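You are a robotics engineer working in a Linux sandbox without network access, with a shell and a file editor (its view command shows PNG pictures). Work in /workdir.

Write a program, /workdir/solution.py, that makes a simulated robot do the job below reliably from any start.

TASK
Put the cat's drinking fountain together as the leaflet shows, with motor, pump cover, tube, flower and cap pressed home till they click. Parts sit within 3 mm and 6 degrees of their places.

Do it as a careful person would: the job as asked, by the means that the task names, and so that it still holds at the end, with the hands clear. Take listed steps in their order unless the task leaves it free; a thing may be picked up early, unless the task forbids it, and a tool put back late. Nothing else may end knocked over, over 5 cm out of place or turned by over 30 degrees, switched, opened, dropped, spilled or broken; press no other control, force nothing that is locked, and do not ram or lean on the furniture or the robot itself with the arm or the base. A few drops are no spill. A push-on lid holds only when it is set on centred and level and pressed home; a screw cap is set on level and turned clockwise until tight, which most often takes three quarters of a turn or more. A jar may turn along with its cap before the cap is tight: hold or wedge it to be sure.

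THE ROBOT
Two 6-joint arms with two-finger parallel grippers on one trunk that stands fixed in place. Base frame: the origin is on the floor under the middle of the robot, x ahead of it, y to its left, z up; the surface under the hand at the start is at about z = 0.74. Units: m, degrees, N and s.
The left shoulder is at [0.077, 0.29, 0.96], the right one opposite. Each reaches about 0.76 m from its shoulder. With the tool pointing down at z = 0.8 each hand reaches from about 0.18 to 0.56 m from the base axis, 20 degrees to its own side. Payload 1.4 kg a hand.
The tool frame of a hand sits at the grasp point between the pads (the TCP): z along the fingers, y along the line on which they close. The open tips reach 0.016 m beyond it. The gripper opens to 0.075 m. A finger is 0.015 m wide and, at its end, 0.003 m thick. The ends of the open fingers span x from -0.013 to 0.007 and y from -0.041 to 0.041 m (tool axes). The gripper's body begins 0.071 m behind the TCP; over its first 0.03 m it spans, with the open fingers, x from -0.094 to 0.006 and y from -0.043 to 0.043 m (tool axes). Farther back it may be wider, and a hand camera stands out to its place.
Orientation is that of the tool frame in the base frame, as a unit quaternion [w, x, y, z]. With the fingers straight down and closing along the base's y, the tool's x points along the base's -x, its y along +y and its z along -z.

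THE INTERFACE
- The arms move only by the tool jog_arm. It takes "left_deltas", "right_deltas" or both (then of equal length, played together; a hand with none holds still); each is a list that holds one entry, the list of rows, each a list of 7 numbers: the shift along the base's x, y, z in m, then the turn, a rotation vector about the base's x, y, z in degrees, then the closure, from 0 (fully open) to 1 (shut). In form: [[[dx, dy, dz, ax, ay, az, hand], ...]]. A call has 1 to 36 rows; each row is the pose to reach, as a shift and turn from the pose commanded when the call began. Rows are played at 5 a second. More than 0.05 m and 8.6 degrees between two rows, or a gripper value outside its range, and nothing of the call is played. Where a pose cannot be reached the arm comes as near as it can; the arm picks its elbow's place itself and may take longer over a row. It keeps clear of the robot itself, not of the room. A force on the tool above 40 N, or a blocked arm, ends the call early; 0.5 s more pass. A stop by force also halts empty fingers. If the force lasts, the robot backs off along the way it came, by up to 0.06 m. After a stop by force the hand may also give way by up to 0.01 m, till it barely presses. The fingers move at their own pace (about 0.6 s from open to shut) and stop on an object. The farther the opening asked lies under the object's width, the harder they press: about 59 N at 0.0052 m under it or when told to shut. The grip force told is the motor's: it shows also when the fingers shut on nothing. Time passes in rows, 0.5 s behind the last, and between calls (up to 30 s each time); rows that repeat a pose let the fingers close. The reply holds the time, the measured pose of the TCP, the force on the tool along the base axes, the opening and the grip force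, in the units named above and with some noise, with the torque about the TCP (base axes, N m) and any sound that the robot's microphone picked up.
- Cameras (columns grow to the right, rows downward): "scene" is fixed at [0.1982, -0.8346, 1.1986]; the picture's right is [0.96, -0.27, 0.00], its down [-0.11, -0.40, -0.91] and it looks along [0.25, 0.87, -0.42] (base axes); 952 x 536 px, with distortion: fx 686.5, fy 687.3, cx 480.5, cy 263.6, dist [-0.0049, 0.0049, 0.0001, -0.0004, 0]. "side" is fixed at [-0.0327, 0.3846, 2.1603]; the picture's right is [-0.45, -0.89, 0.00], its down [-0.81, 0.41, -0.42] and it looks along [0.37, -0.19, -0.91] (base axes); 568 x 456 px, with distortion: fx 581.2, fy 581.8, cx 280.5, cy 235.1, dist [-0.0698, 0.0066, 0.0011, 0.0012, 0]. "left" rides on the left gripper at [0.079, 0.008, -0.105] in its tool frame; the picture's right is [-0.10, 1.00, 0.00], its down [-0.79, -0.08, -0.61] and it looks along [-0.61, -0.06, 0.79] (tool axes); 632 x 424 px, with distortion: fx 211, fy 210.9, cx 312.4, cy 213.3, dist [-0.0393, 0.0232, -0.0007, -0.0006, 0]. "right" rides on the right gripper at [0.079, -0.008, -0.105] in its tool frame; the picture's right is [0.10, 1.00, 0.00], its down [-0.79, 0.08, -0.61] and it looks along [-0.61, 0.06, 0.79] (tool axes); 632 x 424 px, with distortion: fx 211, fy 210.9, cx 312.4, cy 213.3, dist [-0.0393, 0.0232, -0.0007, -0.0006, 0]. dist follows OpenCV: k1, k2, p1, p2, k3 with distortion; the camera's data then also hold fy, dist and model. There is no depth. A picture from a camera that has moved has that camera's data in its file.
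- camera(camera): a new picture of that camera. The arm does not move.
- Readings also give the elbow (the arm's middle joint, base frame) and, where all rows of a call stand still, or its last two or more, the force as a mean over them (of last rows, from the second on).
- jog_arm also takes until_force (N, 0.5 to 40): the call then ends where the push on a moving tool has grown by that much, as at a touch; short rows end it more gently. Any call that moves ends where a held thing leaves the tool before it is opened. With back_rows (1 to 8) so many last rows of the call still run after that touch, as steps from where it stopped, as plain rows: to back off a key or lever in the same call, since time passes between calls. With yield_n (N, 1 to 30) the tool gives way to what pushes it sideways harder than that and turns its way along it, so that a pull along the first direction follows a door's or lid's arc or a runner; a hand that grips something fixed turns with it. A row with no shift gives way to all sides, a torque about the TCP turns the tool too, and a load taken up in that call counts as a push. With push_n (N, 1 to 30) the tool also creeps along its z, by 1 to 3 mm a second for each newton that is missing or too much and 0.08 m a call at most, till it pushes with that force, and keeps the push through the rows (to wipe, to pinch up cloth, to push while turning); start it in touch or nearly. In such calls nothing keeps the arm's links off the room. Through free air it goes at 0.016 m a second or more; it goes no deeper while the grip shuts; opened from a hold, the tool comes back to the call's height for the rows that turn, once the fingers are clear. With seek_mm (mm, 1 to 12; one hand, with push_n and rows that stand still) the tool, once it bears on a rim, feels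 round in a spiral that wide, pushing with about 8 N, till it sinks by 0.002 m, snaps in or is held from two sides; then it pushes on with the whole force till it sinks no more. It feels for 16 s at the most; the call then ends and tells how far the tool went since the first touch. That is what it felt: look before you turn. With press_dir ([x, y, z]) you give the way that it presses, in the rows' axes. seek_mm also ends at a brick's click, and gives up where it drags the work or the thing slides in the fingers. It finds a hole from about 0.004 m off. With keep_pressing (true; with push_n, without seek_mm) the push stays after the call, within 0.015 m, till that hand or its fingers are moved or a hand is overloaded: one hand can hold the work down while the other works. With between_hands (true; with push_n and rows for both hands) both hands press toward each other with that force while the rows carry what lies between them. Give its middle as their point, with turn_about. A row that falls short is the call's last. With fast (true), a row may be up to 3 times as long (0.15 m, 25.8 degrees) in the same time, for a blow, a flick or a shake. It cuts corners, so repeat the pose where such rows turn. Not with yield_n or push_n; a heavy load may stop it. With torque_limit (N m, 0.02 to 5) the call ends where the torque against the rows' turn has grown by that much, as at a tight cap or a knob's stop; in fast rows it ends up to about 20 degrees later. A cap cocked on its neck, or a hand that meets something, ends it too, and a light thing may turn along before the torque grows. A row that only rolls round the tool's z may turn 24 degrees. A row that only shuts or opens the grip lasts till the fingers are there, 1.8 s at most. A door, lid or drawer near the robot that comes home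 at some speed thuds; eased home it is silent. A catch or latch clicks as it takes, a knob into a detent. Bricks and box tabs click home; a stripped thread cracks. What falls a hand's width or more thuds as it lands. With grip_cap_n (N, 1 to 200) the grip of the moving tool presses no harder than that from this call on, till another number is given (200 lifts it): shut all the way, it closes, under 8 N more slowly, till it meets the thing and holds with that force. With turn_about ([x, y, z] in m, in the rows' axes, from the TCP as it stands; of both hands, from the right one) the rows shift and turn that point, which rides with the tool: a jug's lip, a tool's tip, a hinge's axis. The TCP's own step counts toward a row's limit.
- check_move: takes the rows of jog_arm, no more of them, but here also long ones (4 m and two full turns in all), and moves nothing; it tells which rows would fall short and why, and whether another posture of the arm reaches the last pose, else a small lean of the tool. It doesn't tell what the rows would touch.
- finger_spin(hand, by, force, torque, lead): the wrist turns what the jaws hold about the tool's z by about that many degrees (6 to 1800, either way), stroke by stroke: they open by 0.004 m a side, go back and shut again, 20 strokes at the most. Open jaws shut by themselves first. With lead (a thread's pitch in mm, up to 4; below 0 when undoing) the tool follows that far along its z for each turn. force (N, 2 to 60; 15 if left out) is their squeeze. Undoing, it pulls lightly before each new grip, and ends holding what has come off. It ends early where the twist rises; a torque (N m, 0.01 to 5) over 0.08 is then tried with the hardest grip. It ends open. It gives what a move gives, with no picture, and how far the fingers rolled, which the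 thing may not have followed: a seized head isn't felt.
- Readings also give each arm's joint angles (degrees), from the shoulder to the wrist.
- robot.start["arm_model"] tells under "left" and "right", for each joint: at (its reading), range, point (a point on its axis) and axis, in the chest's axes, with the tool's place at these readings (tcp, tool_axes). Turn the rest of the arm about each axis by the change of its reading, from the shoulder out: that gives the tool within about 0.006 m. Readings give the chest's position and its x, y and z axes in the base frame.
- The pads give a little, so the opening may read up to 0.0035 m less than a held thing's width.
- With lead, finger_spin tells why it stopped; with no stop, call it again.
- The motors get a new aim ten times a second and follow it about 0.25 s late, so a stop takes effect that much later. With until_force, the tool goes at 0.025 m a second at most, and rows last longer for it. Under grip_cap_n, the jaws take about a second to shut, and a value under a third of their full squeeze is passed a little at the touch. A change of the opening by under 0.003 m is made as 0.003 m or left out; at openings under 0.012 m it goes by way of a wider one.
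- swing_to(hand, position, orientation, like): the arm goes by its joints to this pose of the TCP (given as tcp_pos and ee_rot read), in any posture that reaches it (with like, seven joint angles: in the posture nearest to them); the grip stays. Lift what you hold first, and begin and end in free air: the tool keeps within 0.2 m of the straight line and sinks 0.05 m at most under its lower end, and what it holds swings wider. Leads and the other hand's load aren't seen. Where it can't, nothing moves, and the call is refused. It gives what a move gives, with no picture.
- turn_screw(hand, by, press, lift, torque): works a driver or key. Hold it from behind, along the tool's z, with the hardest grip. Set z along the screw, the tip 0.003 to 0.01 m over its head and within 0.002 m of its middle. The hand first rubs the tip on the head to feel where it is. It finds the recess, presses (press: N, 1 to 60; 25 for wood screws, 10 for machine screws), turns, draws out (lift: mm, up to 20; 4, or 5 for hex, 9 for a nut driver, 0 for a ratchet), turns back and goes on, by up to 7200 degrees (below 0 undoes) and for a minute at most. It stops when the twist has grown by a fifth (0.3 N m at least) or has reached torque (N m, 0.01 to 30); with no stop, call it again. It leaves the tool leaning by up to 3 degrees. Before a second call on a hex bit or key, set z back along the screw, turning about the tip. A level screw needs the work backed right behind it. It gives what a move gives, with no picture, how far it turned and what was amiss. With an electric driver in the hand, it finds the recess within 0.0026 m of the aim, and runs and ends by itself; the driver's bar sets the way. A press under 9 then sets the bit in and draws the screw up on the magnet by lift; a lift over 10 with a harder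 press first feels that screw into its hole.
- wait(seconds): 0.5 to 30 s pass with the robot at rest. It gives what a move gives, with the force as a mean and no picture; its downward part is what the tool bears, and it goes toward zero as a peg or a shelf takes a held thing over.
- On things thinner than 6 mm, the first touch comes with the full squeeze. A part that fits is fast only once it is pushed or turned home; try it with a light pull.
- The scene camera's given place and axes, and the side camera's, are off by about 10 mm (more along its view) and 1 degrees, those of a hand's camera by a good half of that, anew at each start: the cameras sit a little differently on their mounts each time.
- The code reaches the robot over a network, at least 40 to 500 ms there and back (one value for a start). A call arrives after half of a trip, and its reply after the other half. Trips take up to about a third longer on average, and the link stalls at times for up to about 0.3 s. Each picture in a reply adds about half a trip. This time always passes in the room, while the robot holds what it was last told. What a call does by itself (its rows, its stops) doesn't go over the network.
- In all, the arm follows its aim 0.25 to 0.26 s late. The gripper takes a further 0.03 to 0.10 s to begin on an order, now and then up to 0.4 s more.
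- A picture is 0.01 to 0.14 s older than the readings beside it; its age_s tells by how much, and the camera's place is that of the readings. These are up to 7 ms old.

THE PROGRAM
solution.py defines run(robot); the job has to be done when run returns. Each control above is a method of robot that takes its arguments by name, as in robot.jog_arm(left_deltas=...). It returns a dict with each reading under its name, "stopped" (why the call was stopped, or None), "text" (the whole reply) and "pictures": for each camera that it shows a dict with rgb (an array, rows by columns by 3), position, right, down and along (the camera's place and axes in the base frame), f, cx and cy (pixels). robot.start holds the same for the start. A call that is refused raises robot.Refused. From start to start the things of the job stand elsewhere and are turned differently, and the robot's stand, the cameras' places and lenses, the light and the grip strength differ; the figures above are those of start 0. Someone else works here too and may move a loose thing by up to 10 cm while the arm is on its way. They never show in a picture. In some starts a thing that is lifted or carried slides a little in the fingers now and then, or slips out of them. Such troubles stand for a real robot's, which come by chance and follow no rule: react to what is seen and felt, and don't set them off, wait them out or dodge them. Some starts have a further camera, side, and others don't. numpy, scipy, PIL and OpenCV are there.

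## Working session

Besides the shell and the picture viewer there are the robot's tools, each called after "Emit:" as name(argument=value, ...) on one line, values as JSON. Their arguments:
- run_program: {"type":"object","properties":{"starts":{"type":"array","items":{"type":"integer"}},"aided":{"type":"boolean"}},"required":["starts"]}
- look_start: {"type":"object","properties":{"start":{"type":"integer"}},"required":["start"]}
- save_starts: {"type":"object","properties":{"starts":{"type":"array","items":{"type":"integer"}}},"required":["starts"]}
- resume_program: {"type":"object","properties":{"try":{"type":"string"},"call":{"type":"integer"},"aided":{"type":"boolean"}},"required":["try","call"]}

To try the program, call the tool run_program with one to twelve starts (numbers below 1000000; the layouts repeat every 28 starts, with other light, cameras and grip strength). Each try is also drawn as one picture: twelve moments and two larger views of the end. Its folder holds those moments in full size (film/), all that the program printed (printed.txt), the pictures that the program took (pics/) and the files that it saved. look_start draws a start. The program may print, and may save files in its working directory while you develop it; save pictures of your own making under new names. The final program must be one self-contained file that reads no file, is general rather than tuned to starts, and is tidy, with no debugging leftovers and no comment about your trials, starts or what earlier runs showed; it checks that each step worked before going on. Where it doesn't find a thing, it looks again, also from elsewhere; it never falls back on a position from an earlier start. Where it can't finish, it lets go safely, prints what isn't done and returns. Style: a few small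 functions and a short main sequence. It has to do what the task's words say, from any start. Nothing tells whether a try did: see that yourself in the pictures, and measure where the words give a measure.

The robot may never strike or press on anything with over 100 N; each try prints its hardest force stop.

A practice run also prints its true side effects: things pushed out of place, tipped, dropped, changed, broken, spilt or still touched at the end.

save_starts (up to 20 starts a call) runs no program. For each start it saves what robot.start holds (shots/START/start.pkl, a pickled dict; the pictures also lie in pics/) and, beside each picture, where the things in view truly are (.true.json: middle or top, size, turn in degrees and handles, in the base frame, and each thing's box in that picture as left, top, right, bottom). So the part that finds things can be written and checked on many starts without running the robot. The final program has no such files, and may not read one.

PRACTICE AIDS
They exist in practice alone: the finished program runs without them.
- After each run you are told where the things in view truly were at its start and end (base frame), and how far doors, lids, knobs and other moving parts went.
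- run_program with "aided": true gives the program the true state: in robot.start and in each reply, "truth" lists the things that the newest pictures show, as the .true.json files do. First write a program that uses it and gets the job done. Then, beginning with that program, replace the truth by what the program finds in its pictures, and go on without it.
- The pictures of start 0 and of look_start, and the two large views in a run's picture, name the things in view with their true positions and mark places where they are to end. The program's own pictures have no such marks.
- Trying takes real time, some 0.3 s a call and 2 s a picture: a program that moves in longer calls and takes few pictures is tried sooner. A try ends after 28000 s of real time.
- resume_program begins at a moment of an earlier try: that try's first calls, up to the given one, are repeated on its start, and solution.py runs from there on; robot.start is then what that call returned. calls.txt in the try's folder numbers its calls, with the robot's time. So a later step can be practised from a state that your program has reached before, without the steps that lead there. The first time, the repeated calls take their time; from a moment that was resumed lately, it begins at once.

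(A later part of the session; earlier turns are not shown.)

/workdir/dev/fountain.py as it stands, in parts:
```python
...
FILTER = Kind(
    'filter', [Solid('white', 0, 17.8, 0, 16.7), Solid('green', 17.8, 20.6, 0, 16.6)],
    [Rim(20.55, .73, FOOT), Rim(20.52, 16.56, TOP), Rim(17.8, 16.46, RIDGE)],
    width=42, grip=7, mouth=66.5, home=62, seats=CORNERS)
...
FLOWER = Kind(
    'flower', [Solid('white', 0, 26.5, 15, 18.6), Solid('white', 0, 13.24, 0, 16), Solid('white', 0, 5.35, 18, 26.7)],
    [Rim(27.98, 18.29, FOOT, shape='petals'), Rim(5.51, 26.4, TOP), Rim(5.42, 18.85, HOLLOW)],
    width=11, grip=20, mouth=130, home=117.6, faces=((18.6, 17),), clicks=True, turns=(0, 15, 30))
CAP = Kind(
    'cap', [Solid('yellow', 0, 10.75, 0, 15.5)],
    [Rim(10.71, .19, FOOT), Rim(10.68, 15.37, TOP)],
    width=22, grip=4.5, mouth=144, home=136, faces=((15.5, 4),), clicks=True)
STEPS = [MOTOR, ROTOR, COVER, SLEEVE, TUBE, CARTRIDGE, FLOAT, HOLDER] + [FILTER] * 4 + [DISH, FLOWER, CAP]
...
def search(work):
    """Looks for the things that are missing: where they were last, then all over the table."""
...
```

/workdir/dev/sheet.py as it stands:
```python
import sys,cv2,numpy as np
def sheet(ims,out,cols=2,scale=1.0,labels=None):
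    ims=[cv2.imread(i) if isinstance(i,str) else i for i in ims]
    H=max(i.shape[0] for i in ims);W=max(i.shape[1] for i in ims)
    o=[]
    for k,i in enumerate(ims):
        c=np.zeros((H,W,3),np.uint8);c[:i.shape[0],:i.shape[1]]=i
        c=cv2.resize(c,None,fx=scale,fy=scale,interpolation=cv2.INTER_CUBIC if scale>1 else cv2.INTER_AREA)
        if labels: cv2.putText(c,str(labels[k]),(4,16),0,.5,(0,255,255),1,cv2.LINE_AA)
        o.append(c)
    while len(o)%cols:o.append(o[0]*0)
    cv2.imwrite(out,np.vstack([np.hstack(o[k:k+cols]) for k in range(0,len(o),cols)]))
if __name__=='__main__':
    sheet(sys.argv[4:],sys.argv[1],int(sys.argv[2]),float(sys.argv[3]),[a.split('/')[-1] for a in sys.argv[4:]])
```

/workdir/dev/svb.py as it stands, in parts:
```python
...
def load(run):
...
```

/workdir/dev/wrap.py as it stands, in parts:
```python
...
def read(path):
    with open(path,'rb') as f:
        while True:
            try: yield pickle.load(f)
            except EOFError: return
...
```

```bash
cd /workdir/dev; cat > g3.py <<'E'
from lab import *
R=pickle.load(open('g1.pkl','rb'))
for k in dict.fromkeys(STEPS):
    if k.square or k in(CAP,FLOWER):continue
    rs=[r for r in R if r['k']==k.name and r['run']>'021'];print(k.name,'depth',k.mouth-k.home,len(rs))
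    print('  '+' | '.join('%.1f %.1f T%.1f t%d'%(r['foot']-k.home-k.drop,r['foot']-r['s']*r['tan']-k.home-k.drop,r['tfoot']-k.home-k.drop,r['tt']) for r in sorted(rs,key=lambda r:r['tfoot'])[(-14 if k is FILTER else 0):]))
    if k is FILTER:
        a=np.array([(r['foot']-k.home,r['foot']-r['s']*r['tan']-k.home,r['tfoot']-k.home) for r in rs if r['tfoot']-k.home<2]);print(len(a),a.mean(0),a.std(0),a.max(0))
E
python g3.py
```

```text
motor depth 6.5 16
  1.7 2.3 T0.4 t1 | 1.5 2.2 T0.4 t1 | 1.1 1.4 T0.5 t1 | 1.9 2.1 T0.6 t0 | 1.7 1.8 T0.7 t1 | 2.3 3.4 T0.7 t1 | 1.4 2.2 T0.8 t1 | 1.2 1.6 T1.1 t1 | 2.6 2.6 T1.3 t2 | 0.6 1.6 T1.5 t0 | 3.1 3.2 T1.5 t3 | 1.3 2.9 T1.5 t1 | 1.6 2.6 T1.7 t1 | 2.0 2.5 T1.8 t1 | 1.7 2.1 T1.8 t0 | 2.2 2.7 T2.2 t1
rotor depth 17.5 21
  -1.0 -0.8 T-0.8 t0 | -0.9 0.4 T-0.7 t1 | -0.6 -0.0 T-0.6 t1 | 0.0 0.6 T-0.4 t2 | 0.7 -0.1 T-0.4 t0 | -0.5 0.3 T-0.4 t1 | -0.6 0.1 T-0.3 t1 | 0.3 -0.1 T-0.2 t0 | -0.7 -0.2 T-0.2 t1 | -0.1 0.5 T-0.2 t1 | -0.4 -0.2 T-0.1 t0 | -1.1 -0.2 T-0.1 t0 | -0.1 1.0 T0.2 t1 | 1.5 1.5 T0.3 t3 | 1.2 1.6 T1.0 t2 | 1.3 2.3 T1.0 t2 | 17.2 17.6 T15.3 t2 | 17.1 17.4 T15.4 t2 | 16.8 16.1 T15.6 t1 | 17.2 18.0 T17.0 t2 | 18.6 19.7 T17.6 t1
pump cover depth 17.5 16
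  0.3 0.0 T-0.2 t0 | 1.0 1.7 T0.3 t2 | 1.2 1.6 T0.7 t1 | 1.7 1.8 T0.8 t0 | 1.2 1.9 T1.4 t0 | 1.4 2.0 T1.4 t2 | 1.5 1.6 T1.5 t1 | 0.8 2.0 T1.5 t1 | 1.5 2.1 T1.5 t2 | 1.0 1.4 T1.8 t1 | 1.0 1.3 T1.8 t1 | 1.6 2.0 T1.9 t1 | 1.7 1.7 T2.2 t1 | 3.3 2.6 T2.8 t0 | 2.4 3.3 T3.2 t1 | 3.6 5.0 T3.3 t4
sleeve depth 39.2 16
  -0.7 -0.7 T-0.6 t0 | -0.2 1.3 T-0.4 t1 | -0.6 0.4 T-0.2 t0 | -0.9 -1.0 T-0.2 t0 | -0.4 0.3 T-0.1 t1 | 0.3 1.2 T-0.1 t0 | 0.5 0.4 T0.0 t0 | 0.0 0.9 T0.1 t0 | 0.1 1.0 T0.1 t0 | -0.1 1.9 T0.2 t1 | 0.4 0.0 T0.2 t0 | -0.0 0.4 T0.2 t0 | 1.2 1.3 T0.3 t0 | 0.7 1.6 T0.4 t0 | 0.0 -0.0 T0.7 t0 | 0.3 1.4 T1.2 t1
tube depth 12 24
  1.9 1.8 T0.8 t0 | 0.8 0.7 T1.1 t0 | 0.0 0.0 T1.4 t2 | -0.3 1.4 T1.5 t1 | 1.1 3.1 T1.6 t0 | -0.5 0.1 T1.8 t1 | 0.8 1.6 T1.8 t1 | -0.4 1.4 T1.8 t2 | 0.4 1.1 T1.8 t3 | 2.1 3.0 T1.9 t1 | 0.8 1.3 T2.1 t1 | 2.5 2.4 T2.1 t1 | 2.1 2.1 T2.3 t1 | 1.8 1.8 T2.6 t2 | 2.4 3.3 T2.7 t1 | 1.7 3.1 T3.3 t0 | 10.2 10.0 T9.6 t1 | 11.0 11.1 T10.5 t0 | 11.4 12.7 T11.1 t0 | 11.6 12.1 T11.1 t1 | 12.4 12.9 T11.6 t1 | 11.5 13.0 T11.6 t0 | 12.4 17.5 T11.7 t1 | 12.5 15.4 T12.5 t0
cartridge depth 8.3 38
  0.7 -0.4 T-0.5 t0 | -0.1 1.3 T-0.5 t0 | 0.1 -0.5 T-0.2 t1 | 1.4 0.2 T-0.2 t1 | -0.6 0.7 T0.3 t1 | 0.1 -0.0 T0.3 t0 | 2.3 1.6 T0.3 t1 | 1.2 -0.7 T0.4 t1 | 1.2 1.2 T0.5 t0 | 0.5 0.5 T0.5 t3 | 0.9 0.6 T1.1 t0 | 2.7 2.4 T2.1 t1 | 2.9 2.4 T3.4 t2 | 3.6 3.2 T3.5 t1 | 3.4 7.2 T3.6 t1 | 2.8 4.6 T3.7 t1 | 3.6 6.4 T3.7 t2 | 8.5 7.4 T7.4 t7 | 7.8 6.4 T7.4 t6 | 8.5 8.2 T7.5 t5 | 9.4 8.9 T8.3 t2 | 8.8 10.3 T8.4 t2 | 9.5 9.0 T8.4 t1 | 9.3 9.2 T8.4 t3 | 9.1 9.9 T8.4 t7 | 8.8 9.1 T8.4 t7 | 9.3 9.5 T8.4 t7 | 9.2 10.8 T8.4 t6 | 8.8 8.9 T8.4 t6 | 9.1 8.9 T8.5 t7 | 8.8 7.9 T8.5 t8 | 8.9 8.9 T8.5 t8 | 9.1 12.5 T8.5 t0 | 9.3 10.4 T8.5 t8 | 9.0 8.6 T8.5 t9 | 10.5 7.4 T8.6 t1 | 7.7 8.3 T8.7 t1 | 8.3 8.7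 T8.7 t1
float depth 40 16
  -3.4 -5.0 T-3.7 t1 | -3.3 -4.6 T-3.6 t1 | -3.3 -4.0 T-3.6 t2 | -3.3 -3.6 T-3.4 t2 | -3.1 -2.7 T-3.2 t2 | -1.8 -3.2 T-2.4 t1 | -2.6 -2.3 T-2.3 t0 | -3.4 -2.5 T-2.2 t1 | -0.4 -1.3 T-1.8 t1 | -1.3 -0.3 T-1.4 t1 | 0.9 -0.9 T-1.3 t1 | 0.2 -0.4 T-0.5 t2 | 1.6 1.3 T1.6 t1 | 4.8 5.1 T4.8 t1 | 4.4 4.6 T4.8 t1 | 16.6 16.5 T16.3 t2
filter depth 4.5 67
  1.8 1.6 T1.7 t0 | 1.8 1.6 T1.7 t1 | 1.6 1.5 T1.8 t1 | 4.0 -0.3 T2.1 t7 | 4.4 3.1 T2.1 t7 | 4.3 2.9 T2.1 t7 | 1.8 2.2 T2.3 t1 | 2.9 2.2 T2.6 t1 | 3.6 3.9 T2.8 t7 | 5.4 5.4 T3.1 t7 | 5.1 3.8 T3.1 t7 | 4.2 5.5 T3.7 t6 | 6.2 8.1 T4.1 t7 | 2.9 2.6 T4.4 t2
56 [0.3 0.3 0.7] [0.9 0.8 0.5] [3.8 2.  1.8]
```

```bash
cd /workdir/runs; for r in 024_start29 024_start55 022_start4 021_start8 021_start4 024_start49 024_start54 024_start42; do echo $r; grep -n "INSERT.*0\.\|seated cartridge\|PRESS_ON cart" $r/trace.txt | grep -A0 "cartridge" | cut -c1-200; done; cat ../dev/tz.py
```

```text
024_start29
804:#683  seated cartridge off [-2.  -1.   1.4] ([0.747, 0.794], 8, 103.0) -89.0 check 42/0.81 2.6 [ 0.5  0.8  3.  -0.6  0.   0. ] due 0
024_start55
425:#362  seated cartridge off [-2.4 -1.   0.6] ([0.747, 0.792], 4, 112.0) 89.0 check 37/0.68 2.7 [ 0.1 -1.5  2.4 -0.1  0.9  0. ] due 0
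022_start4
509:#437  seated cartridge off [ 0.2 -0.1 -0.2] ([0.748, 0.79], 0, 56.0) 101.0 check 45/0.97 2.3 [-0.1 -0.9  2.1  1.2  0.4  0. ] due 1
021_start8
421:#353  seated cartridge off [ 1.  -0.6 -0.2] ([0.748, 0.79], 0, 8.0) -2.0 check 38/0.89 0.6 [ 0.3 -0.1  0.4  0.4  0.4 -0. ] due 0
021_start4
563:#480  seated cartridge off [ 0.6 -0.   1. ] ([0.749, 0.792], 1, 62.0) 101.0 check 37/0.97 0.7 [ 0.2 -0.1  0.5  1.  -0.2  0. ] due 0
024_start49
922:#807  seated cartridge off [ 0.8 -0.6 -0.1] ([0.748, 0.79], 0, -4.0) 97.0 check 0/0.00 0.0 [0. 0. 0. 0. 0. 0.] due 0
024_start54
686:#589  seated cartridge off [ 0.5 -0.3 -0.3] ([0.748, 0.79], 0, 128.0) 80.0 check 23/0.91 1.0 [ 0.7 -0.2  0.8  0.2  0.5  0. ] due 0
024_start42
504:#427  seated cartridge off [ 0.9 -0.  -0.2] ([0.748, 0.79], 0, 29.0) -91.0 check 21/1.00 0.6 [ 0.3 -0.   0.4  0.2  0.8  0. ] due 0
import sys,wrap,numpy as np
run,a,b=sys.argv[1],int(sys.argv[2]),int(sys.argv[3]);names=sys.argv[4].split(',')
for n,(name,kw,o) in enumerate(wrap.read('/workdir/runs/%s/log.pkl'%run)):
    if n>b:break
    if n>=a:
        t=o.get('truth') or []
        s=' | '.join('%s %s t%s'%(u['name'][-6:],(1000*np.array(u['centre'])).round(1).tolist(),u['tilt']) for k in names for u in t if k in u['name'])
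        h=[l for l in o['text'].split('\n') if 'heard' in l]
        hand='left' if 'left_deltas' in kw else 'right' if 'right_deltas' in kw else None
        f=(o.get(hand+'_mean force') or o.get(hand+'_ft_force'),o.get(hand+'_wrist_torque')) if hand else ''
        print(n,name[:3],s,f,*h)
```

```bash
cd /workdir/dev; ./q 024_start29 648 683 135; echo; ./q 024_start55 330 362 135
```

```text
#648 @r [0.2 -0.3 -0.4 0.1 0.1 -0.] h1.00 e[-0.3 -1.1 1.6] f18.0/19 t0.6/1 basi 289/79 hold 257/63
#648 SINK right 8 13
#649 r sink [482.4 -72.4 803.1] L[0.5 1.8 -2.7] F -0.1 w 26.5 e[0.1 -1.6 1.6] f14.0/16 t0.6/1
#650 r sink [482.5 -73. 801.3] L[0.4 2.4 -4.] F 4.0 w 26.5 e[0.1 -0.9 2.4] f12.2/15 t0.6/1
#651 r sink [482.5 -73.4 800.4] L[0.4 2.8 -5.7] F 6.7 w 26.5 e[-0. -0.6 2.3] f11.3/14 t0.5/1
#652 r sink [482.3 -73. 799.5] L[0.6 2.4 -7.3] F 7.0 w 26.5 e[0.3 -1. 3.2] f10.4/14 t0.6/1
#653 r sink [482.5 -72.1 797.7] L[0.4 1.5 -8.] F 7.2 w 26.5 e[1.1 -0.9 3.] f8.6/12 t0.6/1
#654 r sink [482.1 -72. 797.] L[0.8 1.4 -9.8] F 13.1 w 26.5 e[1.5 -0.9 3.7] f7.9/12 t0.7/1
#655 r unload [482.6 -72.1 798.5] L[0.3 1.5 -4.] F 1.7 w 26.5 e[0.9 -0.8 2.2] f9.4/12 t0.5/1
#656 @r [0.1 -0.1 1.1 0. 0. -0.] h1.00 e[0.7 -0.7 0.9] f10.8/12 t0.5/1 basi 282/73 hold 183/62
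#656 RELEASE right 38
#657 r set_fingers [482.9 -72.6 799.1] L[0.2 1.9 -3.5] F 0.8 w 37.4 e[0.6 -0.3 1.4] f10.3/12 t0.5/1
#658 r release [483.3 -72.2 818.8] L[-0.3 1.5 -1.2] F -1.1 w 37.4 
#659 @r [-0.4 0.1 -1. 0.1 0.1 0.] basi 434/71 hold 244/66
#659 PRESS_ON cartridge[482. -70.2 769.]
#660 r travel [479.7 -71.3 907.3] L[0.9 1.6 -1.8] F 0.5 w 37.4 
#661 r set_fingers [479.9 -71.5 907.9] L[-0.2 0.2 -0.6] F -0.4 w 17.5 
#662 @r [-1.7 -1.1 0.5 0.6 -0.3 0.1] basi 859/78 hold 646/66 dish 100/53
#663 r steer [480.3 -73.6 841.3] L[0.5 -0.4 -4.] F 0.6 w 17.5 
#664 @r [-0.6 -0.1 0.1 0.8 -0.7 0.2] basi 683/69 hold 452/62
#665 r steer [481.5 -75.6 812.] L[-0.2 0.8 -3.1] F 4.4 w 17.5 
#666 r steer [481.2 -74.7 812.] L[-0.5 1.1 -2.2] F 0.9 w 17.5 
#667 @r [1.4 -0.1 -0.1 0.4 -0.1 0.] basi 527/69
#668 r steer [482. -73.4 812.6] L[-2.2 0.5 -1.7] F 1.6 w 17.5 
#669 r steer [481.1 -73.8 812.7] L[-2.9 0.2 -1.4] F 0.4 w 17.5 
#670 @r [-0.7 -0.9 -0.4 0.3 -0.5 -0.1] basi 575/70 hold 281/63
#671 r set_fingers [479.3 -75.2 812.2] L[-1.8 0.7 -1.2] F 0.4 w 9.4 
#671 PRESS right 1 22
#672 r press [479.1 -75.2 811.5] L[-1.6 0.7 -3.1] F 4.3 w 9.4 
#673 r press [479.1 -75.8 810.8] L[-3. 0.6 -4.9] F 7.2 w 9.4 
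#674 r press [478.3 -75.5 810.] L[-3. -0.1 -6.6] F 9.4 w 9.4 
#675 r press [475.5 -77.3 808.1] L[-0.8 1.3 -7.1] F 9.7 w 9.4 
#676 r press [473.9 -78. 806.5] L[1. 2.1 -8.] F 11.3 w 9.4 
#677 r press [473.9 -78.1 806.1] L[0.8 2.1 -10.1] F 15.3 w 9.4 
#678 r press [473.7 -78.2 805.6] L[0.2 1.8 -12.1] F 19.6 w 9.4 
#679 r press [473.3 -78.2 804.8] L[-0.3 1.3 -13.8] F 23.1 w 9.4 
#680 r unload [475.2 -77.5 807.8] L[1.2 2.4 -4.] F 3.0 w 9.4 
#681 r press_on [477.6 -76.3 813.] L[-1.2 1.2 -1.2] F -0.6 w 9.4 
#682 r set_fingers [478. -75.7 814.6] L[-1.6 0.6 -2.8] F -0.2 w 18.3 
#683 r press_on [477. -75.6 822.1] L[-0.6 0.5 1.1] F -1.0 w 18.3 
#683 seated cartridge off [-2. -1. 1.4] ([0.747, 0.794], 8, 103.0) -89.0 check 42/0.81 2.6 [0.5 0.8 3. -0.6 0. 0.] due 0
#683 NEXT_MOVE float[458.1 -405.3 748.9] None
#683 plan right lean 20 r 408 joints [-15. 37. 108. 14. 90. 4.] to [-50. 0. 8.] True
#683 PICK right float[458.1 -405.3 748.9] [-3.6 1. 25.1]

#330 l release [499.7 251.3 822.3] L[0.2 1.1 1.] F -0.4 w 38.4 
#331 @l [0.2 0.9 0.8 -0.2 -0.1 -0.] basi 470/76
#331 PRESS_ON cartridge[498.5 247.7 768.2]
#332 l travel [496.6 248.4 906.5] L[1.5 1. 0.4] F 0.3 w 38.4 
#333 l set_fingers [496.4 248.5 907.] L[0.2 -0.1 -0.5] F -0.4 w 18.4 
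#334 @l [-0.8 -1.3 -1.5 -0.2 -0.1 -0.] basi 864/70
#335 l steer [500.8 248. 838.9] L[-1.4 0.3 -2.6] F 0.7 w 18.4 
#336 l steer [497.8 247.8 835.] L[-0. 0.9 -0.6] F -0.0 w 18.4 
#337 @l [0.5 -1.3 -0.5 -0.1 0.1 0.] basi 713/58
#338 l steer [497.7 249.8 836.] L[0.6 0.2 0.6] F -0.1 w 18.4 
#339 @l [-0.3 -0.1 0.7 -0.3 0.2 -0.] basi 769/68
#340 l steer [500.5 248.3 815.] L[-0.6 0.6 -2.2] F 0.9 w 18.4 
#341 l steer [499.5 249.3 811.8] L[-0.9 0.1 -1.7] F 0.2 w 18.4 
#342 @l [0.5 -0.6 -0.4 -0.1 -0. 0.] basi 616/70
#343 l steer [498.4 249.4 810.3] L[-1. 0.1 0.4] F -0.2 w 18.4 
#344 @l [-0.7 -0.2 0.3 -0.2 -0. -0.] basi 585/73 cap 12/58
#345 l steer [498.8 248.6 812.9] L[-0.7 -0.2 0.] F -0.9 w 18.4 
#346 @l [0.7 0.4 0.1 0. -0. -0.] basi 613/69
#347 l set_fingers [498.7 249.9 812.6] L[0.1 -1.2 0.5] F -0.2 w 10.4 
#347 PRESS left 1 22
#348 l press [499.1 250.1 812.] L[-0.3 -1.4 -1.4] F 0.5 w 10.4 
#349 l press [499.5 249.6 809.6] L[-0.7 -0.9 -1.4] F 1.8 w 10.4 
#350 l press [499.5 249.7 809.1] L[-0.7 -1. -3.4] F 5.4 w 10.4 
#351 l press [498.9 249.4 808.3] L[-0.5 -0.6 -5.1] F 9.0 w 10.4 
#352 l press [496.4 249.4 806.5] L[1.9 -0.5 -5.6] F 10.7 w 10.5 
#353 l press [496.3 249.7 806.] L[2.1 -0.8 -7.6] F 12.3 w 10.5 
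#354 l press [495.8 249.8 804.3] L[2.6 -0.9 -8.4] F 14.1 w 10.5 
#355 l press [495.7 248.9 804.1] L[2.6 -0. -10.7] F 18.0 w 10.5 
#356 l press [495.5 248.9 803.2] L[2.7 -0. -12.3] F 21.4 w 10.5 
#357 l press [495.6 249.4 802.7] L[2.5 -0.5 -14.3] F 23.7 w 10.5 
#358 l unload [496.3 249. 805.3] L[2.4 -0.2 -3.9] F 7.4 w 10.4 
#359 l unload [496.8 249.7 806.1] L[2. -0.9 -0.6] F 1.9 w 10.4 
#360 l press_on [499.4 249.1 811.] L[-0.6 -0.4 2.4] F -0.9 w 10.4 
#361 l set_fingers [499. 249.1 812.] L[-0.2 -0.4 1.4] F -0.8 w 18.4 
#362 l press_on [498.9 249.4 827.1] L[-0.1 -0.7 0.5] F -1.0 w 18.4 
#362 seated cartridge off [-2.4 -1. 0.6] ([0.747, 0.792], 4, 112.0) 89.0 check 37/0.68 2.7 [0.1 -1.5 2.4 -0.1 0.9 0.] due 0
#362 NEXT_MOVE float[442.4 -269.1 749.] None
#362 plan right lean 10 r 382 joints [5. 39. 101. 30. 92. 3.] to [372. 4. 740.] False
#362 PICK right float[442.4 -269.1 749.] [-1.9 0. 24.8]
```

```bash
cd /workdir/runs; for r in 019* 02[0-4]*; do awk -v r=$r '/ENTER/{on=0} /SINK (left|right) 8 13/{buf=r" "$1": ";on=1;next} on&&/jog . sink/{match($0,/F [-0-9.]+/);f=substr($0,RSTART+2,RLENGTH-2);match($0,/foot [-0-9.\/]+/);z=substr($0,RSTART+5,RLENGTH-5);match($0,/tilt [-0-9.\/]+/);t=substr($0,RSTART+5,RLENGTH-5);sub(/.*\//,"",z);sub(/.*\//,"",t);buf=buf" "int(f+.5)"N@"z"t"t;next} on&&/look/{if(z<15)print buf;on=0}' $r/trace.txt 2>/dev/null; done
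```

```text
022_start10 #419: 
022_start3 #511: 
022_start4 #393: 
022_start5 #403: 
024_start29 #520:  0N@16t2 4N@15t2 7N@14t2 8N@12t2 12N@11t2
024_start29 #571:  2N@17t1 6N@14t1 8N@12t1 12N@12t1 14N@12t1
024_start29 #648:  0N@16t1 4N@15t1 7N@14t1 7N@14t1 7N@12t1 13N@12t1
024_start49 #530:  3N@15t7 6N@15t7 10N@14t8 15N@14t9
024_start49 #587:  2N@15t5 7N@14t6 12N@14t6 15N@14t7
024_start55 #321:  1N@15t2 6N@14t2 7N@13t2 9N@11t2 13N@11t2
```

```bash
cd /workdir/dev; cat > c7.py <<'E'
import re,glob
for f in sorted(glob.glob('../runs/02[0-4]*/trace.txt')):
    L=open(f).read().split('\n');kind=None;buf=None
    for l in L:
        m=re.search(r'PICK \w+ (\w+)',l)
        if m:kind=m.group(1)
        if kind!='cartridge':continue
        if re.search(r'SINK \w+ (8|5|7)\b',l) or (' SINK ' in l and ' 0.0 ' not in l):buf=[f.split('/')[2],l[:22]];z=99;continue
        m=re.search(r'jog . (sink|press|unload).* F (\S+) .*foot \S+/(\d+) tilt \S+/(\d+)',l)
        if buf and m:z=int(m.group(3));buf.append('%s%.0fN@%dt%s'%(m.group(1)[0]*(m.group(1)!='sink'),float(m.group(2)),z,m.group(4)))
        elif buf and 'look' in l:
            if 5<z<14:print(*buf[:2],*buf[2:][-9:])
            buf=None
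E
python c7.py
```

```text
(no output)
```

```bash
cd /workdir/dev; grep -n "PICK\|SINK" ../runs/024_start42/trace.txt | sed -n 12,22p | cut -c1-100; grep -A6 "SINK right 8 13" ../runs/024_start29/trace.txt | head -8 | cut -c1-200
```

```text
294:#245 SINK left 14.8 6
314:#260 PICK  left tube[437.5 488.1 751.8] [-11.   0.  56.]
334:#279 SINK left 14.289544097394469 3
345:#286 PICK  right tube[398.5 286.1 751.7] [-7.8  0.  65.6]
367:#309 SINK right 0.0 3
379:#317 PICK  left tube[342.7 -50.9 778. ] [ 1.8 -0.5 66.8]
407:#343 SINK left 54 6
428:#357 PICK  right cartridge[ 452.1 -348.2  761.1] [-2.8  0.  49. ]
459:#385 SINK right 8 13
507:#427 PICK  left float[343.5 223.8 749.2] [-1.8  0.5 24.8]
533:#450 SINK left 33 6
#505 SINK right 8 13
#506    jog r sink [482.  -76.4 803.5] lag [ 0.4  0.1 -1.2] F 2.8 w 26.5 relerr [ 0.2 -1.1  1.4] foot 15.4/16 tilt 0.9/1
#507    jog r sink [481.8 -76.5 802.8] lag [ 0.6  0.2 -4. ] F 6.5 w 26.5 relerr [ 0.4 -1.   2.1] foot 14.7/16 tilt 0.8/1
#508    jog r sink [481.8 -76.7 802.3] lag [ 0.6  0.4 -7. ] F 12.5 w 26.5 relerr [ 0.4 -0.8  2.6] foot 14.2/16 tilt 0.8/1
#509    jog r sink [481.5 -76.5 801.5] lag [ 0.9  0.2 -9.7] F 15.2 w 26.5 relerr [ 0.7 -1.   3.4] foot 13.4/16 tilt 0.8/1
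#510    jog r unload [482.5 -76.7 803.2] lag [-0.1  0.4 -3. ] F 2.5 w 26.5 relerr [ 0.7 -0.8  1.7] foot 15.1/16 tilt 0.8/1
#511   look r corr [0.1 0.3 1.1 0.  0.  0. ] held 1.00 relerr [ 0.7 -1.2  0.5] foot 16.3/16 tilt 0.8/1 basi 294/76 hold 246/49
--
```

```bash
cd /workdir/dev; sed -i "s/r'PICK \\\\w+ /r'PICK +\\\\w+ /" c7.py; grep -n PICK c7.py; python c7.py
```

```text
5:        m=re.search(r'PICK +\w+ (\w+)',l)
021_start12 #269 SINK right 8 28 15N@10t1 18N@10t1 22N@10t1 23N@10t1 26N@10t1 28N@10t1 u14N@10t1 u4N@10t1 u3N@10t1
021_start4 #407 SINK left 8 28 3N@17t0 7N@17t0 14N@17t1 18N@15t4 21N@13t8 4N@9t12
021_start4 #459 SINK left 8 28 20N@9t1 23N@9t1 24N@9t1 26N@9t1 28N@9t1 28N@9t1 u16N@9t1 u9N@9t1 u2N@9t1
021_start8 #335 SINK left 8 28 10N@9t1 13N@8t1 16N@8t0 19N@8t0 22N@8t0 24N@8t0 28N@8t0 u11N@8t0 u4N@8t0
024_start29 #520 SINK right 8 13 -0N@16t2 4N@15t2 7N@14t2 8N@12t2 12N@11t2 u3N@11t2
024_start29 #571 SINK right 8 13 2N@17t1 6N@14t1 8N@12t1 12N@12t1 14N@12t1 u4N@12t1 u1N@12t1
024_start29 #648 SINK right 8 13 -0N@16t1 4N@15t1 7N@14t1 7N@14t1 7N@12t1 13N@12t1 u2N@12t1
024_start37 #440 SINK right 8 13 2N@15t0 4N@14t0 6N@12t0 10N@12t0 11N@11t0 12N@9t0 14N@9t0 u5N@9t0 u2N@9t0
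024_start4 #474 SINK left 8 13 0N@16t0 5N@15t0 5N@14t0 9N@12t0 11N@12t0 11N@11t0 14N@9t0 u5N@9t0 u2N@9t0
024_start42 #385 SINK right 8 13 0N@13t1 0N@10t1 4N@8t1 8N@8t1 8N@8t1 12N@8t1 13N@8t1 u5N@8t0 u1N@8t0
024_start44 #382 SINK right 8 13 2N@15t1 3N@12t1 7N@12t1 7N@11t1 8N@9t1 10N@9t1 14N@8t1 u2N@8t1
024_start49 #768 SINK left 8 13 4N@16t2 7N@16t2 5N@13t4 6N@10t4 6N@9t3 8N@8t3 11N@8t3 13N@8t3 u4N@8t3
024_start54 #554 SINK left 8 13 4N@15t1 6N@14t1 6N@12t1 11N@12t1 12N@11t1 14N@8t1 u3N@8t1
024_start55 #321 SINK left 8 13 1N@15t2 6N@14t2 7N@13t2 9N@11t2 13N@11t2 u-1N@11t2
```

```bash
cd /workdir/runs; grep -H "TROUBLE" 019*/trace.txt 02*/trace.txt | sed 's/\/trace.txt//' | awk '{r=$1; $1=""; c[r": "$0]++} END{for(k in c)print k, c[k]}' | sed 's/:#[0-9]*:/:/' | sort | awk '{n=$NF;$NF="";c[$0]+=n}END{for(k in c)print k,c[k]}' | sort | cut -c1-130; grep -h -i "slip\|left the\|leaves\|thud" 0*/trace.txt | grep -v TROUBLE | cut -c1-260 | head -20
```

```text
019_start12: TROUBLE Trouble the left hand met something  14
019_start12: TROUBLE Trouble the right hand met something  1
019_start1: TROUBLE Trouble the filter does not go into its seat  1
019_start1: TROUBLE Trouble the left arm was stopped  1
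019_start1: TROUBLE Trouble the left hand met something  1
019_start1: TROUBLE Trouble the rotor lies badly in the fingers  1
019_start4: TROUBLE Trouble the left hand met something  8
019_start4: TROUBLE Trouble the motor is not where it was  5
019_start5: TROUBLE Trouble the left hand met something  15
020_start10: TROUBLE Moved something has been moved  2
021_start12: TROUBLE Blocked the left hand met something  2
021_start12: TROUBLE Moved something has been moved  1
021_start12: TROUBLE Trouble the filter does not go into its seat  1
021_start4: TROUBLE Trouble the left arm was stopped  1
021_start4: TROUBLE Trouble the right arm was stopped  1
021_start5: TROUBLE Moved something has been moved  1
021_start5: TROUBLE Trouble the left arm was stopped  1
021_start5: TROUBLE Trouble the tube does not click  1
021_start5: TROUBLE Trouble the tube is not where it was  2
021_start8: TROUBLE Blocked the left hand met something  2
021_start8: TROUBLE Moved something has been moved  1
021_start8: TROUBLE Trouble the filter holder is not where it was  1
022_start4: TROUBLE Trouble the tube is out of reach  13
022_start5: TROUBLE Moved something has been moved  1
022_start5: TROUBLE Trouble the right hand does not get there  1
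024_start37: TROUBLE Blocked the left hand met something  2
024_start37: TROUBLE Moved something has been moved  2
024_start37: TROUBLE Trouble the dish does not go into its seat  2
024_start37: TROUBLE Trouble the dish is not where it was  1
024_start37: TROUBLE Trouble the left arm was stopped  2
024_start37: TROUBLE Trouble the left hand does not get there  1
024_start42: TROUBLE Moved something has been moved  2
024_start42: TROUBLE Trouble the left arm was stopped  9
024_start44: TROUBLE Blocked the right hand met something  1
024_start44: TROUBLE Moved something has been moved  1
024_start44: TROUBLE Trouble the dish does not go into its seat  6
024_start44: TROUBLE Trouble the dish is not where it was  6
024_start49: TROUBLE Trouble the cartridge does not go into its seat  1
024_start49: TROUBLE Trouble the sleeve is not where it was  1
024_start55: TROUBLE Moved something has been moved  4
024_start55: TROUBLE Trouble the fingers did not close on the float  11
    raise Trouble(f'the {arm.held.kind.name} slipped out')
fountain.Trouble: the motor slipped out
#827    jog l travel [588.4 193.5 823. ] lag [0. 0. 0.] F -2.1 w 3.4 relerr [  1.4  18.7 -58.3] foot 57.5/0 tilt 0.1/0 stopped in row 4 (left hand): the held thing left the tool; the commanded pose is now the measured one
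```

```bash
cd /workdir/runs; grep -l "left the tool" 0*/trace.txt 0*/calls.txt 2>/dev/null; f=$(grep -l "left the tool" 0*/trace.txt | head -1); grep -B8 -A12 "left the tool" $f | cut -c1-170; grep -h "stopped in row" 02[1-4]*/trace.txt | sed 's/.*stopped in row [0-9]*//' | sed 's/[0-9.]\+/N/g' | sort | uniq -c | cut -c1-200
```

```text
019_start1/trace.txt
#821   look l corr [-0.7 -3.5  0.3 -0.   0.1  0.2]   basi 289/59
#822    jog l steer [589.3 195.1 767. ] lag [ 0.3  0.3 -0.1] F 0.9 w 43.7 
#823   look l corr [-0.1 -1.  -0.4  0.   0.1  0.1]   basi 269/78
#824    jog l set_fingers [589.1 194.3 766.2] lag [ 0.4 -0.   0.3] F 0.7 w 26.9 
#825    jog l pick [587.2 195.3 782.4] lag [ 2.3 -1.   4.1] F -2.1 w 26.9 relerr [ 2.1 14.1 -0.8] foot 16.0/15 tilt 0.1/1
#826   look l corr [-0.1 -1.2 -3.2 -0.4 -0.   0.1] held 0.88 relerr [ 1.7 17.1  1.5] foot 13.7/15 tilt 0.4/1 basi 283/73 filt 14/50
#826 INSERT  left [ 0.  0. 59.]
#826 ENTER  left [ 0.  0. 59.]
#827    jog l travel [588.4 193.5 823. ] lag [0. 0. 0.] F -2.1 w 3.4 relerr [  1.4  18.7 -58.3] foot 57.5/0 tilt 0.1/0 stopped in row 4 (left hand): the held thing left t
#827 TROUBLE Trouble the left arm was stopped
#827 LET_GO  left
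#828    jog l let_go [588.4 193.6 822.9] lag [ 0.  -0.1  0.1] F -0.1 w 0.0 relerr [  1.4  18.7 -58.1] foot 57.4/0 tilt 0.2/0
#828 LOSE filter holder [592.5 189.5 810.7] true off [  1.5   2.5 -57.7]
#828 RELEASE  left 16.0
#829    jog l set_fingers [588.4 193.6 822.9] lag [ 0.  -0.1  0.1] F -0.1 w 16.0 relerr [  1.4  18.7 -58.1] foot 57.4/0 tilt 0.2/0
#830    jog l release [588.3 193.7 849.8] lag [ 0.1 -0.2  1.8] F -1.4 w 16.0 
#831    jog l travel [506.9 207.  941.5] lag [0.1 0.1 0.3] F 0.2 w 16.0 
#832    jog l set_fingers [507.2 207.  942. ] lag [-0.3  0.  -0.5] F -0.6 w 75.0 
#833   look l corr [ 1.3  6.5  5.1  0.3  0.1 -0. ]   basi 494/92
#834    jog l travel [516.3 302.4 940.2] lag [-0.1 -0.2 -0.7] F 0.3 w 75.0 
#835   look l corr [-0.2 -0.   0.6 -0.  -0.  -0. ]   basi 30/77
      1  (left hand): the arm was blocked; the commanded pose is now the measured one
      4  (left hand): the force on the tool passed its limit at N N (the readings are from after the stop); the commanded pose is now the me
      9  (left hand): the force on the tool passed its limit at N N (the readings are from after the stop); the commanded pose is now the mea
      1  (right hand): the force on the tool passed its limit at N N (the readings are from after the stop); the commanded pose is now the me
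```

```bash
cd /workdir/runs; for k in tube flower cap; do echo $k; grep -H "seated $k" 02[1-4]*/trace.txt | sed 's/\/trace.txt//' | sed -E 's/ seated [a-z]+ off \[[^]]*\]//; s/\) [-0-9.]+ check/) /' | cut -c1-130; done
```

```text
tube
021_start12:#246  ([0.794, 0.87], 0, -4.0)  167/0.98 0.4 [ 0.6 -0.7  0.  -0.5 -0.5  0. ] due 0
021_start4:#341  ([0.794, 0.87], 0, -124.0)  145/0.81 0.8 [-0.   0.6  0.8 -0.9 -0.7 -0. ] due 0
021_start8:#287  ([0.794, 0.87], 0, -34.0)  166/0.92 0.2 [ 0.  -0.   0.7 -0.3 -0.9 -0. ] due 0
022_start10:#361  ([0.796, 0.872], 0, 112.0)  166/0.90 0.3 [-0.3  0.1  2.1 -0.4 -1.3 -0. ] due 1
022_start3:#468  ([0.795, 0.872], 0, 164.0)  166/0.90 0.4 [ 0.  -0.1  1.6 -0.3 -1.1 -0. ] due 1
022_start4:#322  ([0.796, 0.872], 0, -123.0)  144/0.89 0.9 [ 0.5  0.4  1.6 -0.9 -0.8 -0. ] due 1
022_start5:#349  ([0.796, 0.872], 0, 104.0)  167/0.95 0.3 [-0.1 -0.2  1.2  0.2 -0.3 -0. ] due 1
024_start29:#448  ([0.796, 0.872], 0, -70.0)  167/0.88 0.5 [-0.5 -0.1  1.9  0.1 -0.5  0. ] due 1
024_start29:#530  ([0.794, 0.87], 0, -70.0)  38/0.95 3.5 [ 0.9  1.8  3.1 -0.2 -0.4 -0. ] due 0
024_start29:#582  ([0.794, 0.87], 0, -70.0)  44/0.97 3.3 [ 0.1  1.7  3.2 -0.4  0.3  0. ] due 0
024_start37:#379  ([0.796, 0.872], 0, 164.0)  166/0.91 0.4 [-0.4  0.2  1.9 -0.4 -1.1 -0. ] due 1
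024_start4:#398  ([0.796, 0.872], 0, -123.0)  166/0.83 0.3 [-0.5  0.4  1.8 -0.5 -0.9 -0. ] due 1
024_start42:#353  ([0.795, 0.872], 0, -7.0)  167/0.98 0.3 [ 0.2 -0.1  0.9 -0.2 -1.  -0. ] due 1
024_start44:#341  ([0.795, 0.872], 0, -51.0)  165/0.85 0.6 [ 0.2 -0.   1.2 -0.3 -0.8  0. ] due 1
024_start49:#412  ([0.795, 0.872], 0, -137.0)  165/0.85 0.1 [-0.3  0.5  1.3 -0.6 -1.   0. ] due 1
024_start54:#379  ([0.796, 0.872], 0, 105.0)  144/0.92 0.9 [-0.2 -0.2  1.4  0.3 -0.7 -0. ] due 1
024_start55:#265  ([0.796, 0.872], 0, 74.0)  168/0.95 0.3 [-0.1 -0.   1.4 -0.1 -0.9 -0. ] due 1
flower
021_start12:#1063  ([0.86, 0.887], 0, 175.0)  63/0.91 1.7 [ 0.3  0.8  1.7  1.4  0.7 -0.4] due 2
021_start4:#881  ([0.859, 0.886], 0, -93.0)  66/0.87 0.4 [-0.2  0.5 -0.1  0.6 -0.1  0. ] due 1
021_start8:#917  ([0.859, 0.886], 0, 58.0)  66/0.85 0.6 [ 0.4 -0.3  0.1  0.2  0.1 -0.2] due 1
022_start10:#949  ([0.859, 0.886], 0, -6.0)  64/0.75 1.2 [ 0.3 -1.3 -0.1 -0.2 -0.4  0. ] due 1
022_start3:#910  ([0.859, 0.886], 0, -157.0)  66/0.94 0.7 [-0.5  0.6  0.6  1.5  0.1 -0.1] due 1
022_start5:#847  ([0.859, 0.886], 0, -111.0)  63/0.92 0.2 [ 0.2 -0.5 -0.3 -0.3 -0.  -0.1] due 1
024_start29:#1121  ([0.859, 0.886], 0, -164.0)  63/0.87 0.4 [-0.   0.6  0.1  1.2 -0.8 -0. ] due 1
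024_start37:#1836  ([0.859, 0.886], 0, -133.0)  65/0.92 1.6 [-0.5  1.5  0.6  0.2  0.5 -0.3] due 1
024_start4:#923  ([0.859, 0.886], 0, -95.0)  68/0.91 0.4 [-0.6 -0.2  0.1  0.1  0.  -0.2] due 1
024_start42:#899  ([0.859, 0.886], 0, 50.0)  66/0.65 0.6 [ 0.4 -0.5  0.4  0.4 -0.9  0.5] due 1
024_start49:#1252  ([0.859, 0.886], 0, 164.0)  62/0.58 0.7 [-0.2 -0.2 -0.2  1.9  0.8 -0.5] due 1
024_start54:#1072  ([0.859, 0.886], 0, -40.0)  66/0.83 1.1 [ 0.6 -1.2  0.1  0.2 -0.7 -0.2] due 1
cap
021_start12:#1112  ([0.877, 0.893], 0, -128.0)  40/0.84 0.6 [ 0.3  0.8  0.3  1.4  0.3 -0. ] due 1
021_start8:#979  ([0.877, 0.893], 0, 68.0)  38/0.89 0.9 [ 0.8 -0.3 -0.2  1.  -0.6 -0. ] due 1
022_start10:#1036  ([0.877, 0.893], 0, -110.0)  40/0.74 1.1 [ 0.8 -0.9  0.5 -0.4 -0.6 -0. ] due 1
022_start3:#961  ([0.877, 0.893], 0, 113.0)  55/0.94 1.3 [-0.3  1.5  0.3  2.1 -0.9 -0. ] due 1
022_start5:#927  ([0.877, 0.893], 0, -119.0)  40/0.92 0.3 [ 0.2 -0.4  0.6  1.1 -1.  -0. ] due 1
024_start29:#1196  ([0.875, 0.902], 30, -82.0)  36/0.50 4.2 [ 2.9 -2.9  0.6  0.8  0.   0. ] due 1
024_start37:#1945  ([0.877, 0.893], 0, -151.0)  40/0.95 0.5 [ 0.2  0.5  0.4  1.  -1.4  0. ] due 1
024_start4:#977  ([0.877, 0.893], 0, -80.0)  40/0.93 0.5 [-0.1 -0.2  1.1  1.6 -1.1  0. ] due 1
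024_start42:#969  ([0.877, 0.893], 0, 71.0)  55/0.93 0.3 [-0.1 -0.2 -0.1  0.7  0.1 -0. ] due 1
024_start49:#1315  ([0.877, 0.893], 0, 15.0)  38/0.91 0.4 [-0.3 -0.3  0.2  1.4 -0.8  0. ] due 1
024_start54:#1158  ([0.877, 0.893], 0, -171.0)  38/0.71 1.0 [ 0.3 -1.   0.2 -0.   0.7 -0. ] due 1
```

```bash
cd /workdir/runs; for k in motor rotor "pump cover" sleeve cartridge float "filter holder" "filter off" dish; do echo -n "$k: "; grep -h "seated $k" 02[1-4]*/trace.txt | sed -E 's/.*\], ([0-9]+), [-0-9.]+\).* check ([0-9]+)\/([0-9.]+) ([0-9.]+).*/\4(\2,\3,t\1)/' | sort -rn | head -7 | tr '\n' ' '; echo; done; echo; for k in motor rotor "pump cover" sleeve cartridge float "filter holder" "filter off" dish; do echo -n "$k shares: "; grep -h "seated $k" 02[1-4]*/trace.txt | sed -E 's/.* check ([0-9]+)\/([0-9.]+) ([0-9.]+).*/\2(\1)/' | sort -n | head -7 | tr '\n' ' '; echo; done
```

```text
motor: 0.7(114,0.57,t0) 0.5(117,0.76,t0) 0.5(114,0.83,t0) 0.5(105,0.75,t0) 0.4(119,0.79,t0) 0.4(115,0.80,t0) 0.4(110,0.68,t0) 
rotor: 0.9(70,0.99,t0) 0.6(72,0.76,t0) 0.6(70,0.97,t0) 0.5(90,0.99,t0) 0.5(70,0.99,t0) 0.4(90,0.92,t0) 0.4(90,0.92,t0) 
pump cover: 1.0(122,0.86,t0) 0.8(124,0.82,t0) 0.8(124,0.75,t0) 0.7(136,0.78,t0) 0.6(143,0.85,t0) 0.5(114,0.83,t0) 0.4(118,0.90,t0) 
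sleeve: 1.2(149,0.83,t0) 0.9(144,0.64,t0) 0.7(156,0.87,t0) 0.6(149,0.75,t0) 0.6(143,0.77,t0) 0.6(141,0.60,t0) 0.6(140,0.76,t0) 
cartridge: 2.7(37,0.68,t4) 2.6(42,0.81,t8) 2.3(45,0.97,t0) 1.8(39,0.94,t1) 1.3(24,1.00,t1) 1.0(23,0.91,t0) 0.9(29,1.00,t0) 
float: 1.0(7,1.00,t0) 0.7(5,1.00,t0) 0.6(18,0.77,t0) 0.5(9,1.00,t0) 0.4(27,1.00,t0) 0.4(10,1.00,t0) 0.0(0,0.00,t0) 
filter holder: 0.1(1167,0.89,t0) 0.1(1070,0.88,t0) 0.1(1042,0.91,t0) 0.0(931,0.90,t0) 0.0(1170,0.89,t0) 0.0(1132,0.90,t0) 0.0(1083,0.97,t0) 
filter off: 1.2(127,0.94,t0) 1.0(115,0.69,t0) 0.9(113,0.87,t0) 0.8(74,0.79,t0) 0.8(117,0.91,t0) 0.8(117,0.90,t0) 0.8(117,0.89,t0) 
dish: 1.7(462,0.79,t0) 0.2(487,0.71,t0) 0.2(485,0.73,t2) 0.2(480,0.66,t0) 0.1(539,0.73,t0) 0.1(535,0.71,t0) 0.1(477,0.82,t0) 

motor shares: 0.57(114) 0.66(110) 0.68(110) 0.70(113) 0.72(117) 0.73(102) 0.73(119) 
rotor shares: 0.60(90) 0.64(72) 0.75(72) 0.76(72) 0.81(90) 0.84(90) 0.88(90) 
pump cover shares: 0.71(118) 0.75(124) 0.76(114) 0.77(117) 0.78(136) 0.79(118) 0.80(110) 
sleeve shares: 0.54(143) 0.60(141) 0.64(144) 0.65(143) 0.73(143) 0.75(149) 0.76(140) 
cartridge shares: 0.00(0) 0.68(37) 0.81(42) 0.89(38) 0.91(23) 0.92(41) 0.94(39) 
float shares: 0.00(0) 0.00(0) 0.00(0) 0.00(0) 0.00(0) 0.00(0) 0.00(0) 
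filter holder shares: 0.87(1021) 0.87(1070) 0.87(1075) 0.88(1042) 0.88(1070) 0.89(1053) 0.89(1082) 
filter off shares: 0.53(115) 0.53(81) 0.57(115) 0.57(115) 0.65(113) 0.65(115) 0.66(115) 
dish shares: 0.66(480) 0.67(468) 0.67(474) 0.71(487) 0.71(535) 0.73(449) 0.73(485) 
```

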